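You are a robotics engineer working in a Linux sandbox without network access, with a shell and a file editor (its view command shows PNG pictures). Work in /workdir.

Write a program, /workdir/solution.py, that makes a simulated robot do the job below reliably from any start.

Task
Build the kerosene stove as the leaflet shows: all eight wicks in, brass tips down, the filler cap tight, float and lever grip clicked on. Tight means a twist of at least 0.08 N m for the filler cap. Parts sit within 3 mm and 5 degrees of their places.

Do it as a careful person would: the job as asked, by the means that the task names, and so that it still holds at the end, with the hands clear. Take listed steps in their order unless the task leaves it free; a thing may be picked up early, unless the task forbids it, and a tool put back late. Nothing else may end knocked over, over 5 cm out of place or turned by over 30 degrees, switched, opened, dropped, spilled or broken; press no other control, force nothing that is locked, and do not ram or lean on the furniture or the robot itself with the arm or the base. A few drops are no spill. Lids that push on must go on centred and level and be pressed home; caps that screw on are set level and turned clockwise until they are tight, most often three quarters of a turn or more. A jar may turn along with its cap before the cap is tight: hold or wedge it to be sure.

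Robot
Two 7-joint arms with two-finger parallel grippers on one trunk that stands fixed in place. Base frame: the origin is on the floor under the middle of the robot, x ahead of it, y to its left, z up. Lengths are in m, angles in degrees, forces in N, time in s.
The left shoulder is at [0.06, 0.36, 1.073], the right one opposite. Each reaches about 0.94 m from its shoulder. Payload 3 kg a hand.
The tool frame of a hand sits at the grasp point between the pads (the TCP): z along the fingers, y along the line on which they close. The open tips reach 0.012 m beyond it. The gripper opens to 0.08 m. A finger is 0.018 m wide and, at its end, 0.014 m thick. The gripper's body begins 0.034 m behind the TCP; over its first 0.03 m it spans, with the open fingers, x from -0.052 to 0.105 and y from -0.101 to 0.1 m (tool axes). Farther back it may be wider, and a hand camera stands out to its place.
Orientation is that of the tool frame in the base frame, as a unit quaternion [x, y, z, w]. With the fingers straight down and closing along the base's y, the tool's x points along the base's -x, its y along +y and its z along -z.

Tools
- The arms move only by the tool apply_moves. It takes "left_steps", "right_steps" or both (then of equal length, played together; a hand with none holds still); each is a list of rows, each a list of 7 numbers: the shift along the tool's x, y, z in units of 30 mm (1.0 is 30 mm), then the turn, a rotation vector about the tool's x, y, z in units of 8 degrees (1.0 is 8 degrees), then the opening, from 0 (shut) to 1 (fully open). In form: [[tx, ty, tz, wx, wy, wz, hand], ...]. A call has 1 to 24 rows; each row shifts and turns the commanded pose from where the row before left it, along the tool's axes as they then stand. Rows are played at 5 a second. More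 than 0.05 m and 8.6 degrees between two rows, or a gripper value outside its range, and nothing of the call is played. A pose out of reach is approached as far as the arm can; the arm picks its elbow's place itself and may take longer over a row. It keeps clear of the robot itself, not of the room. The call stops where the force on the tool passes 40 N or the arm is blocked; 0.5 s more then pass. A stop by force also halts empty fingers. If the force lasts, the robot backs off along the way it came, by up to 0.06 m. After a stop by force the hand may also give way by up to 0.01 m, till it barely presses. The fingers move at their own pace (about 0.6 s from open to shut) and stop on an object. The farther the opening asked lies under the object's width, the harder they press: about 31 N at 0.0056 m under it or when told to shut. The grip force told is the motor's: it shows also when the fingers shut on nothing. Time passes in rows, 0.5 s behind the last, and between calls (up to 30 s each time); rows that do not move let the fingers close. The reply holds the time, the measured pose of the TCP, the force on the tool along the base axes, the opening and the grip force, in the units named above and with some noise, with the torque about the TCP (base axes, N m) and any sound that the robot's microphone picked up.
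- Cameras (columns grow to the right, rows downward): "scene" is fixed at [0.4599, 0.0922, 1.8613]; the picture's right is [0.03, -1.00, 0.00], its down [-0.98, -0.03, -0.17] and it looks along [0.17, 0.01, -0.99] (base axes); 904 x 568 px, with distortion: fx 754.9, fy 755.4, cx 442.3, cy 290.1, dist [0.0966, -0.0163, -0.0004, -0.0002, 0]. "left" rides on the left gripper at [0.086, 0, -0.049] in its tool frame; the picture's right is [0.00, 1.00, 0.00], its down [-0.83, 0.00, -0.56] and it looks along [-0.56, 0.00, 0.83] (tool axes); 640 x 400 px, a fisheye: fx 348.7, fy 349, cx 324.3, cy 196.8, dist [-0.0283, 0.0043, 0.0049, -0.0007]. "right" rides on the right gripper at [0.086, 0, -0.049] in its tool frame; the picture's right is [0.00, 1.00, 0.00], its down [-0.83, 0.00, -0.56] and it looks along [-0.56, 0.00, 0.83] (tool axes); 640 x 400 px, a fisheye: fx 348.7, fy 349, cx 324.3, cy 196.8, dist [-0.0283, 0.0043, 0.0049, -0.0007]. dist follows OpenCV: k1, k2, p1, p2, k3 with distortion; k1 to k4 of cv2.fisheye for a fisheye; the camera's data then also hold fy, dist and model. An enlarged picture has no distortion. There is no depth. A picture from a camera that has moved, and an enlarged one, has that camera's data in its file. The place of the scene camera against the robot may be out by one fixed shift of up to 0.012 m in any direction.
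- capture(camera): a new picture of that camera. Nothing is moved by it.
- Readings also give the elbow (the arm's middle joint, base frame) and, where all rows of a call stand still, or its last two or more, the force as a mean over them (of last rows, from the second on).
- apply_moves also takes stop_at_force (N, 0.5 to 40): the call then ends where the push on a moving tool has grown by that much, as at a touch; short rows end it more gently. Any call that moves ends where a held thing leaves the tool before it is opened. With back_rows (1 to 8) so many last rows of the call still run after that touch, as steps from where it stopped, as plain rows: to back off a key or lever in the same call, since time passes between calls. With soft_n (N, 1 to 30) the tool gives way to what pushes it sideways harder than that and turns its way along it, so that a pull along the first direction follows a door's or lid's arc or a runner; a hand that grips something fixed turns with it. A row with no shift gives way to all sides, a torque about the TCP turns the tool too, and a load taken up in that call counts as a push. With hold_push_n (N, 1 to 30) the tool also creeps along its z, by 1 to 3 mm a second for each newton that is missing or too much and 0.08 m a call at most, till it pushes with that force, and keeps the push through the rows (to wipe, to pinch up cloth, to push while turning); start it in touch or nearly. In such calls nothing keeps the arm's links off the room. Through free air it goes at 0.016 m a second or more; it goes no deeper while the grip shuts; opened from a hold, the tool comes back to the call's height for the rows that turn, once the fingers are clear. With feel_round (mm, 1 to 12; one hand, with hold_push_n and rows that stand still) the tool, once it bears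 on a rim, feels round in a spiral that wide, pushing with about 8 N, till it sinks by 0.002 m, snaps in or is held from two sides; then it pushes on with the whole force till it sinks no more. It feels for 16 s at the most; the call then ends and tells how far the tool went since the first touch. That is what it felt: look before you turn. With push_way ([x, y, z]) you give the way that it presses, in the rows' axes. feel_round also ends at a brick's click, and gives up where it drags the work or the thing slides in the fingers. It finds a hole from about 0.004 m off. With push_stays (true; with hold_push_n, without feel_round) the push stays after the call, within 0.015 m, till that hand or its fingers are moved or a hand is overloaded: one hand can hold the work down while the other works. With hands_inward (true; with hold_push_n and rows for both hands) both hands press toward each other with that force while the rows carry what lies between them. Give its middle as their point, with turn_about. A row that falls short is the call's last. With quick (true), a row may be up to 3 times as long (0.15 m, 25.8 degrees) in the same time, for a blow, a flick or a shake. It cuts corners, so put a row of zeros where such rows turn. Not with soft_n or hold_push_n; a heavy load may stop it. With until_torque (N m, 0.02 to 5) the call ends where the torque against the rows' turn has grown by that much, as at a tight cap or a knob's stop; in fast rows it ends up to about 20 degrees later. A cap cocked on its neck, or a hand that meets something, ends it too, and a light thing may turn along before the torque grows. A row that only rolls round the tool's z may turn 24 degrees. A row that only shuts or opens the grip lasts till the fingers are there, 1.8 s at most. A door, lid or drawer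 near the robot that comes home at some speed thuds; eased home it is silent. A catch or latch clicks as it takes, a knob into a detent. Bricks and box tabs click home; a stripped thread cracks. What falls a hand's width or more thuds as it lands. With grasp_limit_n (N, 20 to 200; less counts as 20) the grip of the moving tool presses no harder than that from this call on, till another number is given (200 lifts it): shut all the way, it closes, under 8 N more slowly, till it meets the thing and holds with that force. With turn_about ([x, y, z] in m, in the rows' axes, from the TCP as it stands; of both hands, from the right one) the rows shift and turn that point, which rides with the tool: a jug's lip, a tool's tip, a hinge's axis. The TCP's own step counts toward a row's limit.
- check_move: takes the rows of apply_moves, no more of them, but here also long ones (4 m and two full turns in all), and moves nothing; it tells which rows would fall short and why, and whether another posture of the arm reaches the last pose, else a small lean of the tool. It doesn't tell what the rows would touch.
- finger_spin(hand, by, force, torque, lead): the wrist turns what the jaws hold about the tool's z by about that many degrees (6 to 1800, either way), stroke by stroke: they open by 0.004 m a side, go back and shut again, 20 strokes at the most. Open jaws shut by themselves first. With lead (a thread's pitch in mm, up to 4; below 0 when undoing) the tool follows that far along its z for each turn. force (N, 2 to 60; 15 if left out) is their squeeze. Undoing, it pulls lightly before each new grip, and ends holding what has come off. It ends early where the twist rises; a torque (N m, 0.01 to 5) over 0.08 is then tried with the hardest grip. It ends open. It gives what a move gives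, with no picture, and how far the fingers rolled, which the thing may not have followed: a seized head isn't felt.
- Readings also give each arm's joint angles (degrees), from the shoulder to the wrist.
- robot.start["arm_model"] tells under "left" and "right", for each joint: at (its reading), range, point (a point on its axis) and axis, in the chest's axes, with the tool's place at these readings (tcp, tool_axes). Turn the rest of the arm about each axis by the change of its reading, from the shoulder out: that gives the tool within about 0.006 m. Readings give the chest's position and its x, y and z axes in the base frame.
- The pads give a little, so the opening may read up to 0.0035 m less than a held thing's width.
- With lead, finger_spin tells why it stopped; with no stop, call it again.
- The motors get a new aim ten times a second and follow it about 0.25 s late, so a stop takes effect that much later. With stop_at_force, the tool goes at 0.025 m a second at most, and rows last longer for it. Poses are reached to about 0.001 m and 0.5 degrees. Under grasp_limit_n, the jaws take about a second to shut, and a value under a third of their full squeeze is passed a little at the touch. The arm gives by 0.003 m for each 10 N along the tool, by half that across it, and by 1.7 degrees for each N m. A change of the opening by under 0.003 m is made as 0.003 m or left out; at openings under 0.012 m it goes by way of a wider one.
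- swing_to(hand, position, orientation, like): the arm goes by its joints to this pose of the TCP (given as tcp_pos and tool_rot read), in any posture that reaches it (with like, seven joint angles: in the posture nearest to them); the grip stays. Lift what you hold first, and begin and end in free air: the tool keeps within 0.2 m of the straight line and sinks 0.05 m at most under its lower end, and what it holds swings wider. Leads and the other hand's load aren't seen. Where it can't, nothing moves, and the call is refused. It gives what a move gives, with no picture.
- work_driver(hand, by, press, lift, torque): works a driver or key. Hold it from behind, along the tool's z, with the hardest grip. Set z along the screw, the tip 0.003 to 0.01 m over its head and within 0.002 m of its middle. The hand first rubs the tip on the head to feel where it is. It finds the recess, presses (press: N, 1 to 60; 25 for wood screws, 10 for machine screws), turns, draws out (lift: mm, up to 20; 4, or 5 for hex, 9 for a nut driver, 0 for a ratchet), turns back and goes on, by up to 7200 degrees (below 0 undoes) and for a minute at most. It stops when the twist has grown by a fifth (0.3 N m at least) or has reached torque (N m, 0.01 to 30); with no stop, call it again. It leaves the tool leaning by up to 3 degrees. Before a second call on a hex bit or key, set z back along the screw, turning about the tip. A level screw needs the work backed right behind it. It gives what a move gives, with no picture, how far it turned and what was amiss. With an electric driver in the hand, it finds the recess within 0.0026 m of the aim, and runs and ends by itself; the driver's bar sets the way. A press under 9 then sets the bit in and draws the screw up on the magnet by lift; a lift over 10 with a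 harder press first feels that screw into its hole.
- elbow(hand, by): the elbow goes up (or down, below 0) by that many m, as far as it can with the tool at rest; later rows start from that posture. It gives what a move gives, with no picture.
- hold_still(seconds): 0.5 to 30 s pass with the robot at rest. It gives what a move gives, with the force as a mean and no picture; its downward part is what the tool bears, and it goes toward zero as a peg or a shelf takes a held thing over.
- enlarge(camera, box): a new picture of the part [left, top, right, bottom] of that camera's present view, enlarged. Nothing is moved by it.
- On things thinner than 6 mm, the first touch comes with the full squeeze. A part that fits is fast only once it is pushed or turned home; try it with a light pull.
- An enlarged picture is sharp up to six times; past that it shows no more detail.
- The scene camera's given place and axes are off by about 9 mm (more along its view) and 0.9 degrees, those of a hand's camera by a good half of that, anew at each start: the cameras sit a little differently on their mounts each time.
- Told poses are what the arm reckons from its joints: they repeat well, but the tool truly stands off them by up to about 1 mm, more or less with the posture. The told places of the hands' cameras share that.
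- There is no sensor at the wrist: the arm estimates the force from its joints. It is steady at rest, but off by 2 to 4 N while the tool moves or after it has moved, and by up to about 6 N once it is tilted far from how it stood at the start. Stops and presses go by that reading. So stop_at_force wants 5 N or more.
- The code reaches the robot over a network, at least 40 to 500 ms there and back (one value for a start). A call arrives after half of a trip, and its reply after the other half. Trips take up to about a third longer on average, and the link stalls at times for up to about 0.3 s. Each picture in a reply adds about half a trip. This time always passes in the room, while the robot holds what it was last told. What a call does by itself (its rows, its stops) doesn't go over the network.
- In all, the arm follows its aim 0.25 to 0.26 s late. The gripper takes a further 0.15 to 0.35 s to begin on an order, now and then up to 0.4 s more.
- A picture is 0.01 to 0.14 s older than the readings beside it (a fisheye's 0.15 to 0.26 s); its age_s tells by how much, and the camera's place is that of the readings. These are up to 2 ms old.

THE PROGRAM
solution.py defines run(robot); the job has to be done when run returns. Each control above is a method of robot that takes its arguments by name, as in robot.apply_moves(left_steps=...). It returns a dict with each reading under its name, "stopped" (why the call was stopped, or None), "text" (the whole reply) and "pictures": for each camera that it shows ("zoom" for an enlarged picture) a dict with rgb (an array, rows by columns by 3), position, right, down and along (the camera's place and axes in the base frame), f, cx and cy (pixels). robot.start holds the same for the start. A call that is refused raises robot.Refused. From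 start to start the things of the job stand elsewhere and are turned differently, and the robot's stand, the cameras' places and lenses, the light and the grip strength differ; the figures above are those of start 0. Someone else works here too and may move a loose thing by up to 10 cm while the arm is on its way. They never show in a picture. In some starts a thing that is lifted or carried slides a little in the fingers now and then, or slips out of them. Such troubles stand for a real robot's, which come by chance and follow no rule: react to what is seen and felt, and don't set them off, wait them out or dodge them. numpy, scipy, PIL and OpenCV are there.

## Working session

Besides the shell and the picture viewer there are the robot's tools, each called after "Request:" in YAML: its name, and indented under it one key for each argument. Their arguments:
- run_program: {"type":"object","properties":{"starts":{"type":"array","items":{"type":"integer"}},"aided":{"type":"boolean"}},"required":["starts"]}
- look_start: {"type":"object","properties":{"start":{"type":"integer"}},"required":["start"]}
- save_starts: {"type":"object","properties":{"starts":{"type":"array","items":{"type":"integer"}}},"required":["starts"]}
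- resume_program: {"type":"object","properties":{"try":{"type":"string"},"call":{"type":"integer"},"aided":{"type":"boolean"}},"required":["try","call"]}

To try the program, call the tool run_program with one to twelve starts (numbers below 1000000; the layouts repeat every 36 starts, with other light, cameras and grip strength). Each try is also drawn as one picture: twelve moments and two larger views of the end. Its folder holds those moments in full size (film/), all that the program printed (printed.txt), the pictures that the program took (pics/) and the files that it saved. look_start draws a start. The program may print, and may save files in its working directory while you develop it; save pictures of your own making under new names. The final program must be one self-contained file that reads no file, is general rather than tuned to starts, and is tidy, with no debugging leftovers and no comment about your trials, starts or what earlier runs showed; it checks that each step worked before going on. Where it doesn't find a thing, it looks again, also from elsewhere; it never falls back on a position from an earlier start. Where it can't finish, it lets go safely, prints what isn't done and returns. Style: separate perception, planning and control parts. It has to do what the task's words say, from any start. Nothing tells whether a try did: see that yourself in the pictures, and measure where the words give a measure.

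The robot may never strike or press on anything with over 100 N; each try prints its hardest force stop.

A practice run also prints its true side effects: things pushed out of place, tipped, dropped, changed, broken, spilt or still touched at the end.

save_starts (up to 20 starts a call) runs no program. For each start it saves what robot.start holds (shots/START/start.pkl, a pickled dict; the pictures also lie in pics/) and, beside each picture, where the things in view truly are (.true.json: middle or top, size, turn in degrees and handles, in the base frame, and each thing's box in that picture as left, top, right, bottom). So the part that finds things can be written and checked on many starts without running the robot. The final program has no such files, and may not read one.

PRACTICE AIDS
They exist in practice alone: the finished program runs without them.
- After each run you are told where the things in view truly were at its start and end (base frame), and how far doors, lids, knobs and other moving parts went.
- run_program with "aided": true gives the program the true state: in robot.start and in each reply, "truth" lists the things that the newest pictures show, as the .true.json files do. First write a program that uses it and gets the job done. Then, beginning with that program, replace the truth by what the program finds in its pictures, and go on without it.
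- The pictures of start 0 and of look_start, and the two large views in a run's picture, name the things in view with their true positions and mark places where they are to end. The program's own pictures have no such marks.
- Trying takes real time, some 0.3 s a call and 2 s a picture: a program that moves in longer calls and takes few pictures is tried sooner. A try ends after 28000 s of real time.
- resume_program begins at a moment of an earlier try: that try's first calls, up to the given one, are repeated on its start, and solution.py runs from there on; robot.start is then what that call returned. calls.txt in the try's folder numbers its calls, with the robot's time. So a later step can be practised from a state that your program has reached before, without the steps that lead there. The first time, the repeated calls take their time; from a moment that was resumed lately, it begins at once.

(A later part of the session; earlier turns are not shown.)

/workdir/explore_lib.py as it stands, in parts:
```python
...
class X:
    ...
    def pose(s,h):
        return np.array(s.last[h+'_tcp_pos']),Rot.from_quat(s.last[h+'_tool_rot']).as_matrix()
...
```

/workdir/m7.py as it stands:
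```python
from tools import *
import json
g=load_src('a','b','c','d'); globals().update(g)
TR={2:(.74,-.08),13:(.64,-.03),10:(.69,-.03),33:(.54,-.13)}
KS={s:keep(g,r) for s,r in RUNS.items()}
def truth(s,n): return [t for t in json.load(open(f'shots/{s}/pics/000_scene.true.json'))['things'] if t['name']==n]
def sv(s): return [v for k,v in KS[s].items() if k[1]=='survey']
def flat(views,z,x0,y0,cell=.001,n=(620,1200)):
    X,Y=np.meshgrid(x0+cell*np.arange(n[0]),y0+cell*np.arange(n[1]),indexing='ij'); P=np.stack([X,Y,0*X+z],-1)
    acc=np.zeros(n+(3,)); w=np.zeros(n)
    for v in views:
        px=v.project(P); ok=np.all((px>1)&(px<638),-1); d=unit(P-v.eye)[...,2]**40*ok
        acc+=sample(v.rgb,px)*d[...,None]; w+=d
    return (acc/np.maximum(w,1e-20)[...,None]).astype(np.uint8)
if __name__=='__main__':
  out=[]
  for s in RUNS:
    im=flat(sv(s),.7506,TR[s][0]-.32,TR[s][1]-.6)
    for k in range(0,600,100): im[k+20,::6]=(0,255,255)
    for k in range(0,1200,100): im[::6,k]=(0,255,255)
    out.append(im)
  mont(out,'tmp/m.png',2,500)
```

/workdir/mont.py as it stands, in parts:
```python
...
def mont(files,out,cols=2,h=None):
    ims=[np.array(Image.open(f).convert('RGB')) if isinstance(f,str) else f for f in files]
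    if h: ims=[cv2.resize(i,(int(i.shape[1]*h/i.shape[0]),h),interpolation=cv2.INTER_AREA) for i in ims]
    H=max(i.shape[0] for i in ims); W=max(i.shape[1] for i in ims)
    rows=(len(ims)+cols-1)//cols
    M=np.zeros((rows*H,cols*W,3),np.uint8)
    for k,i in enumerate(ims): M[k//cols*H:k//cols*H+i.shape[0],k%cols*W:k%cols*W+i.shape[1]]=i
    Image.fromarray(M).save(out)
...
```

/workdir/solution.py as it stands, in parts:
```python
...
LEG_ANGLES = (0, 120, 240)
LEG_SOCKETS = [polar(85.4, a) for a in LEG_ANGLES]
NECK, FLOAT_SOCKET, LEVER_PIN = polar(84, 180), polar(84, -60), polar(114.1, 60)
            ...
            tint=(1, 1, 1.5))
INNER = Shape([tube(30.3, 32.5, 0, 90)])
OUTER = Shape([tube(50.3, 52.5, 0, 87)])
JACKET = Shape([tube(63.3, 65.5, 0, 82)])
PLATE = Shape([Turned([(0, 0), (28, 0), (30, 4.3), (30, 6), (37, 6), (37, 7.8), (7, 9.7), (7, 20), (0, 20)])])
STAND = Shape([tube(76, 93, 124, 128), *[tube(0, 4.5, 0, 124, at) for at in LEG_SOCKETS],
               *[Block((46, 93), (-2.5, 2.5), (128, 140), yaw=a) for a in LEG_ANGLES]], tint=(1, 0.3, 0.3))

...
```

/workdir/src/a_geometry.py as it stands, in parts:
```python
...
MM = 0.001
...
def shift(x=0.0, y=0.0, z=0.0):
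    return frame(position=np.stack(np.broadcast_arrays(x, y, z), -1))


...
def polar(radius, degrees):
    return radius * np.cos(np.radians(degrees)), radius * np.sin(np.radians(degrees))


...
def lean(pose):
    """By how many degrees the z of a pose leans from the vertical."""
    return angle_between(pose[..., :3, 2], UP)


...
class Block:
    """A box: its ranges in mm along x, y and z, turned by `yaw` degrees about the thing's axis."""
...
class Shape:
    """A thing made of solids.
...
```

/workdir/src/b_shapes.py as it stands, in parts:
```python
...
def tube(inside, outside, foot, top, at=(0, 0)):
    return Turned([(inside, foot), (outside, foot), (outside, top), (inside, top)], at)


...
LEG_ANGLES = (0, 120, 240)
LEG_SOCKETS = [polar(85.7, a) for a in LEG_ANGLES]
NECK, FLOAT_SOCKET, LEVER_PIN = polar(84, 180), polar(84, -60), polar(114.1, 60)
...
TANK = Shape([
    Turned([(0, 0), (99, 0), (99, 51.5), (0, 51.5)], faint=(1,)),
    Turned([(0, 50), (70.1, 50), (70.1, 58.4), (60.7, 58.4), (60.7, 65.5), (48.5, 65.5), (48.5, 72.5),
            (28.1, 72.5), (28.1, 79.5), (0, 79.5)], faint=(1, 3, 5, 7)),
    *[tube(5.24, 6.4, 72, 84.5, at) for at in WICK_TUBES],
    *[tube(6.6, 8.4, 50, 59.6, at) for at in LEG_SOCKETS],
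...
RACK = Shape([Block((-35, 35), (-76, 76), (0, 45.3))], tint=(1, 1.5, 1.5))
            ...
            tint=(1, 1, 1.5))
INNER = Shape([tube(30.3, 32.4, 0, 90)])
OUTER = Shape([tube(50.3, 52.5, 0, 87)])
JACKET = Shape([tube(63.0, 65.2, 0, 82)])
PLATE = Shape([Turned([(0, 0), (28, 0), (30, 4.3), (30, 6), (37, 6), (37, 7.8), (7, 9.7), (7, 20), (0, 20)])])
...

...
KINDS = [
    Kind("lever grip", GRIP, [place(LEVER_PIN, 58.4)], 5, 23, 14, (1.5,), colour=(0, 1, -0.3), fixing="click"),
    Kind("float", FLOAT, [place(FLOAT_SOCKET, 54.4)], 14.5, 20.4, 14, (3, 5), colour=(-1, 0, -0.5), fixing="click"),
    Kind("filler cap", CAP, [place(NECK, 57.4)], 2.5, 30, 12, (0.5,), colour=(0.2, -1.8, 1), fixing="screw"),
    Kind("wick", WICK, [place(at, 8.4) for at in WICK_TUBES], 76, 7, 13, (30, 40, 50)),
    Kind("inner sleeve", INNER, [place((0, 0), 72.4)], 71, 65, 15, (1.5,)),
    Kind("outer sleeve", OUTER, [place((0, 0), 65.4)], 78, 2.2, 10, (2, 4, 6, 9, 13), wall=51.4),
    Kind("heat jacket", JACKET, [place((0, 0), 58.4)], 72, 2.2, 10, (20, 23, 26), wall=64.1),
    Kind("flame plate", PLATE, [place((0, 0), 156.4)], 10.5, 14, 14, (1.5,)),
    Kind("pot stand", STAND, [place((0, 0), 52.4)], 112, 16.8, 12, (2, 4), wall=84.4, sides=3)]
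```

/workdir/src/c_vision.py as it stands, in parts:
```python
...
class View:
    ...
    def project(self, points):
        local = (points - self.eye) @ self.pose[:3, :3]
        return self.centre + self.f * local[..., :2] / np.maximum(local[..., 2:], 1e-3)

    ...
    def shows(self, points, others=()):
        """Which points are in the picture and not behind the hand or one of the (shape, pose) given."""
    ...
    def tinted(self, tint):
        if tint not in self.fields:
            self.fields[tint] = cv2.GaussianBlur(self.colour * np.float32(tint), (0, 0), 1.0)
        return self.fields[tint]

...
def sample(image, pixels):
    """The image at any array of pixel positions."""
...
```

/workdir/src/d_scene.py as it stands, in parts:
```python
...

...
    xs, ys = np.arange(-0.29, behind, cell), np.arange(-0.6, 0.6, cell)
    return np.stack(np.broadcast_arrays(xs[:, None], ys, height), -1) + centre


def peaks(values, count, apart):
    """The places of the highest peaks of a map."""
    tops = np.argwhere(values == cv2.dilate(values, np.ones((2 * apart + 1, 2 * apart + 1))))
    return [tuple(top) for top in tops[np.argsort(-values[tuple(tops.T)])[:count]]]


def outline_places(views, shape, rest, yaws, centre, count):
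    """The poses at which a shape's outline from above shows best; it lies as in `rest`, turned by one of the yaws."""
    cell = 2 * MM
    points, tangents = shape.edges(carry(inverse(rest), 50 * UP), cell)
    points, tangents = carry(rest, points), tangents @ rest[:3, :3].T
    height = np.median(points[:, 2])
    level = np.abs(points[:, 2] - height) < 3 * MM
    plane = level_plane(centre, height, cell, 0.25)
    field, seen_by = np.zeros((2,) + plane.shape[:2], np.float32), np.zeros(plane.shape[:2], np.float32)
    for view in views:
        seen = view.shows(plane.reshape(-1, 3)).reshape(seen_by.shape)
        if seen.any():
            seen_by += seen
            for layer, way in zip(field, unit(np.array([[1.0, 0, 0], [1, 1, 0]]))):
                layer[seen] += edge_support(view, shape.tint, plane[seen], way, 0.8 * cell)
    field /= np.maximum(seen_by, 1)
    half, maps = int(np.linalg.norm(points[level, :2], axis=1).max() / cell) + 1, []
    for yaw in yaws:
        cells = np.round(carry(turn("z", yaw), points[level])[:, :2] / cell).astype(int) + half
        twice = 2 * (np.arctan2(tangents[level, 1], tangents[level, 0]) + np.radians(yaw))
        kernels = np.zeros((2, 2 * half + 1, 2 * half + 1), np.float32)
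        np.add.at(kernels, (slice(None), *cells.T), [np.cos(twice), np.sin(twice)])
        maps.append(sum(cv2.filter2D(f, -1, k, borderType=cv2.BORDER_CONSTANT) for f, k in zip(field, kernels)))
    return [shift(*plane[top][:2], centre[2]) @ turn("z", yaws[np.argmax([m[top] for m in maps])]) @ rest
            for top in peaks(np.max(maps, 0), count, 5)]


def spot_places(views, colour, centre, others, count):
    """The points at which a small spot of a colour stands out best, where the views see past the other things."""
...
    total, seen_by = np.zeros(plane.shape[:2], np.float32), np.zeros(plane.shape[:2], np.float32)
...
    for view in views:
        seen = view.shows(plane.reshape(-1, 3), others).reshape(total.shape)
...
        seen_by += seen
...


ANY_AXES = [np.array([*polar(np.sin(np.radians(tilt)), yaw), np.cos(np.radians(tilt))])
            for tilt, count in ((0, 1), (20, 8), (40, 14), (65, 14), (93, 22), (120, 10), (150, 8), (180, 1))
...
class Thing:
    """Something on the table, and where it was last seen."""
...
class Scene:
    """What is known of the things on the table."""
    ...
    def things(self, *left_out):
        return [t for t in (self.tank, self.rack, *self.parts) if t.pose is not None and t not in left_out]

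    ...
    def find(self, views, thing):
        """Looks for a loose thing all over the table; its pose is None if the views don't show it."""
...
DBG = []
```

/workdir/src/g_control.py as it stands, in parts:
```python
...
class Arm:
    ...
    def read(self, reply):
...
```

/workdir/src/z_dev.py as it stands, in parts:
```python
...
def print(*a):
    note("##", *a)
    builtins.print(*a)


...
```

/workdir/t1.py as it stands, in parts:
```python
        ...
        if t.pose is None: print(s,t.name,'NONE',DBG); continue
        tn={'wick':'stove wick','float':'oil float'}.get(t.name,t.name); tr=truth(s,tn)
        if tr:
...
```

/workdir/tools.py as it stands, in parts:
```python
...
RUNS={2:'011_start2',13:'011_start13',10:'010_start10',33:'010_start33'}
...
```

View /workdir/tmp/m.png

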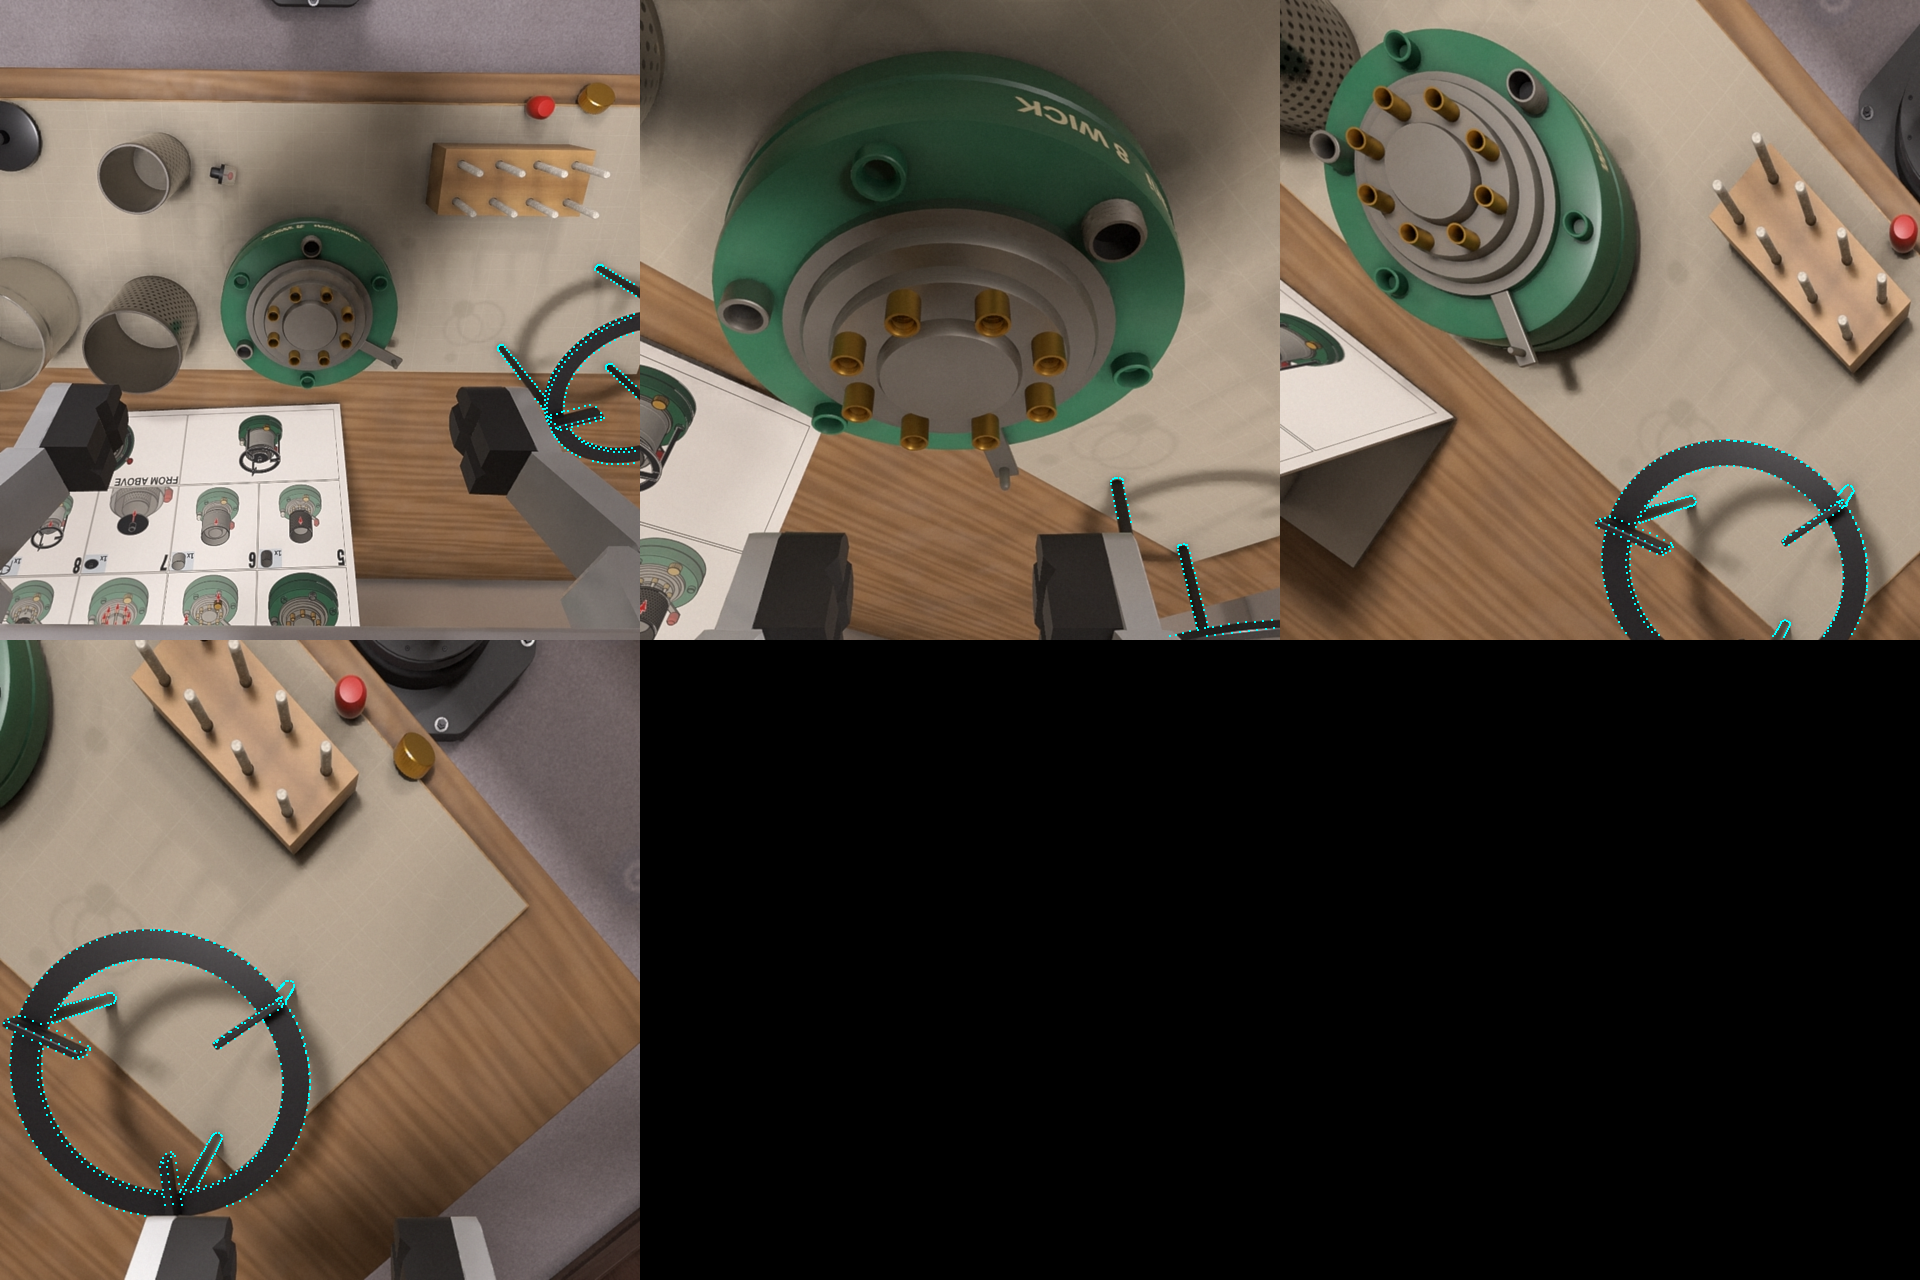

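```bash
cd /workdir && python3 - <<'E'
p='src/b_shapes.py'; s=open(p).read()
s=s.replace("tube(30.3, 32.5, 0, 90)","tube(30.3, 32.4, 0, 90)").replace("tube(63.3, 65.5, 0, 82)","tube(63.0, 65.2, 0, 82)").replace("wall=64.4","wall=64.1")
s=s.replace('''STAND = Shape([tube(76, 93, 124, 128), *[tube(0, 4.5, 0, 124, at) for at in LEG_SOCKETS],
               *[Block((46, 93), (-2.5, 2.5), (128, 140), yaw=a) for a in LEG_ANGLES]], tint=(1, 0.3, 0.3))''','''STAND = Shape([tube(76, 92.8, 118.7, 123.2), *[tube(0, 4.5, 0, 118.7, at) for at in LEG_SOCKETS],
               *[Block((46.7, 91.8), (-2.3, 2.3), (123.2, 139.8), yaw=a) for a in LEG_ANGLES]], tint=(1, 0.3, 0.3))''')
s=s.replace("polar(85.4, a)","polar(85.7, a)").replace('52.4)], 118, 17, 12, (2, 4), wall=84.5','52.4)], 112, 16.8, 12, (2, 4), wall=84.4')
open(p,'w').write(s)
p='src/d_scene.py'; s=open(p).read()
a=s.index('def spot_places'); b=s.index('ANY_AXES')
s=s[:a]+'''def spot_places(views, colour, centre, others, count):
    """The points at which a small spot of a colour stands out best, where the views see past the other things."""
    plane = level_plane(centre, 0.01, 2.5 * MM, 0.13)
    total, seen_by = np.zeros(plane.shape[:2], np.float32), np.zeros(plane.shape[:2], np.float32)
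    disc = cv2.getStructuringElement(cv2.MORPH_ELLIPSE, (15, 15))
    for view in views:
        seen = view.shows(plane.reshape(-1, 3), others).reshape(total.shape)
        seen = cv2.erode(np.uint8(seen), np.ones((3, 3))) > 0
        values = sample(view.tinted((1, 1, 1)) @ np.float32(colour), view.project(plane))
        around = cv2.dilate(np.where(seen, cv2.erode(np.where(seen, values, 9), disc), -9), disc)
        total += np.where(seen, values - around, 0) ** 2
        seen_by += seen
    DBG.append(cv2.GaussianBlur(total / (seen_by + 0.5), (0, 0), 1.8))
    return [plane[top] for top in peaks(cv2.GaussianBlur(total / (seen_by + 0.5), (0, 0), 1.8), count, 6)]


'''+s[b:]
s=s.replace('''def level_plane(centre, height, cell):
    """A grid of points over the table round the centre."""
    xs, ys = np.arange(-0.34, 0.25, cell)''','''def level_plane(centre, height, cell, behind):
    """A grid of points over the table, from its front to some way behind the centre."""
    xs, ys = np.arange(-0.29, behind, cell)''').replace("level_plane(centre, height, cell)\n","level_plane(centre, height, cell, 0.25)\n")
open(p,'w').write(s)
E
cat > t3.py <<'E'
from m7 import *
out=[]
for s in RUNS:
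    sc=Scene(); sc.tank.pose=KS[s]['right','mount'][1]; views=sv(s)
    st=Thing('s',STAND,KINDS[8]); sc.find(views,st); print('stand',((st.middle-truth(s,'pot stand')[0]['centre'])*1e3).round(1),lean(st.pose),DBG[-3:])
    others=[(TANK,sc.tank.pose),(RACK,sc.tank.pose@shift(-.149,.205)),(STAND,st.pose)]+[(k.shape,shift(*truth(s,k.name)[0]['centre'][:2],.7503)) for k in KINDS[4:8]]
    for k in KINDS[:3]:
        c=np.array(truth(s,{'float':'oil float'}.get(k.name,k.name))[0]['centre']); DBG.clear()
        print(s,k.name,[np.round((p-c)[:2]*1e3).tolist() for p in spot_places(views,k.colour,sc.tank.pose[:3,3],others,4)],DBG[0].max())
        out.append(np.repeat(np.uint8(np.sqrt(DBG[0]/DBG[0].max())*255)[...,None],3,2))
mont(out,'tmp/m.png',3,0)
E
python3 t3.py
```

```text
stand [-0.1  0.3 -1. ] 0.0 [('s', np.float64(0.82)), ('s', np.float64(0.19))]
2 lever grip [[1.0, 6.0], [-14.0, -579.0], [-4.0, 356.0], [121.0, -82.0]] 0.47577113
2 float [[166.0, 24.0], [-4.0, 6.0], [-157.0, 26.0], [1.0, 211.0]] 1.0120018
2 filler cap [[-69.0, 46.0], [-2.0, 1.0], [-112.0, 369.0], [-64.0, -689.0]] 0.15936835
stand [-0.9  0.1 -0.3] 0.0 [array([[0.00140926, 0.00139265, 0.0013385 , ..., 0.00376723, 0.00390768,
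        0.00397868],
       [0.00135194, 0.00134189, 0.0013032 , ..., 0.00371194, 0.00381032,
        0.00386423],
       [0.00119208, 0.00119925, 0.0012035 , ..., 0.00352964, 0.00353229,
        0.00354862],
       ...,
       [0.00024115, 0.00026111, 0.00031161, ..., 0.00106851, 0.00111798,
        0.00113382],
       [0.00017666, 0.00018987, 0.00022336, ..., 0.00103689, 0.00111208,
        0.00114005],
       [0.00015892, 0.00016977, 0.00019711, ..., 0.0010309 , 0.00111722,
        0.0011503 ]], shape=(168, 480), dtype=float32), ('s', np.float64(0.85)), ('s', np.float64(0.23))]
13 lever grip [[-4.0, 4.0], [-47.0, -666.0], [-37.0, -696.0], [-34.0, -643.0]] 0.38438207
13 float [[203.0, 188.0], [155.0, 201.0], [0.0, -7.0], [-142.0, 171.0]] 0.76121825
13 filler cap [[5.0, -3.0], [-60.0, 187.0], [-60.0, -736.0], [7.0, -63.0]] 0.13314265
stand [ 0.4 -0.4 -0.2] 4.867841474528445 [array([[1.4785200e-03, 1.4853036e-03, 1.5145588e-03, ..., 6.4941385e-04,
        5.5332232e-04, 5.1765557e-04],
       [1.4484448e-03, 1.4533766e-03, 1.4741895e-03, ..., 6.6336576e-04,
        5.5771740e-04, 5.1821995e-04],
       [1.3153809e-03, 1.3163250e-03, 1.3190646e-03, ..., 6.6825422e-04,
        5.4655335e-04, 5.0064665e-04],
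       ...,
       [2.1403552e-04, 2.2214816e-04, 2.3627150e-04, ..., 0.0000000e+00,
        0.0000000e+00, 0.0000000e+00],
       [1.2347873e-04, 1.3135938e-04, 1.4694518e-04, ..., 0.0000000e+00,
        0.0000000e+00, 0.0000000e+00],
       [9.5219402e-05, 1.0301862e-04, 1.1921988e-04, ..., 0.0000000e+00,
        0.0000000e+00, 0.0000000e+00]], shape=(168, 480), dtype=float32), ('s', np.float64(0.62))]
10 lever grip [[0.0, 5.0], [-82.0, -928.0], [-135.0, 130.0], [-130.0, 177.0]] 0.5366038
10 float [[170.0, 36.0], [-5.0, -1.0], [47.0, -431.0], [5.0, 224.0]] 0.9171389
10 filler cap [[2.0, -4.0], [42.0, 386.0], [40.0, 361.0], [-25.0, -167.0]] 0.20549005
stand [-1.6  0.  -0.7] 0.0 [('s', np.float64(0.87)), ('s', np.float64(0.21)), ('s', np.float64(0.25))]
33 lever grip [[-1.0, 4.0], [-161.0, -568.0], [-129.0, -741.0], [-164.0, 319.0]] 0.3722124
33 float [[5.0, 4.0], [153.0, 139.0], [128.0, -121.0], [130.0, -259.0]] 1.1297562
33 filler cap [[89.0, 40.0], [-8.0, 2.0], [-83.0, -545.0], [-51.0, -680.0]] 0.13495177
```

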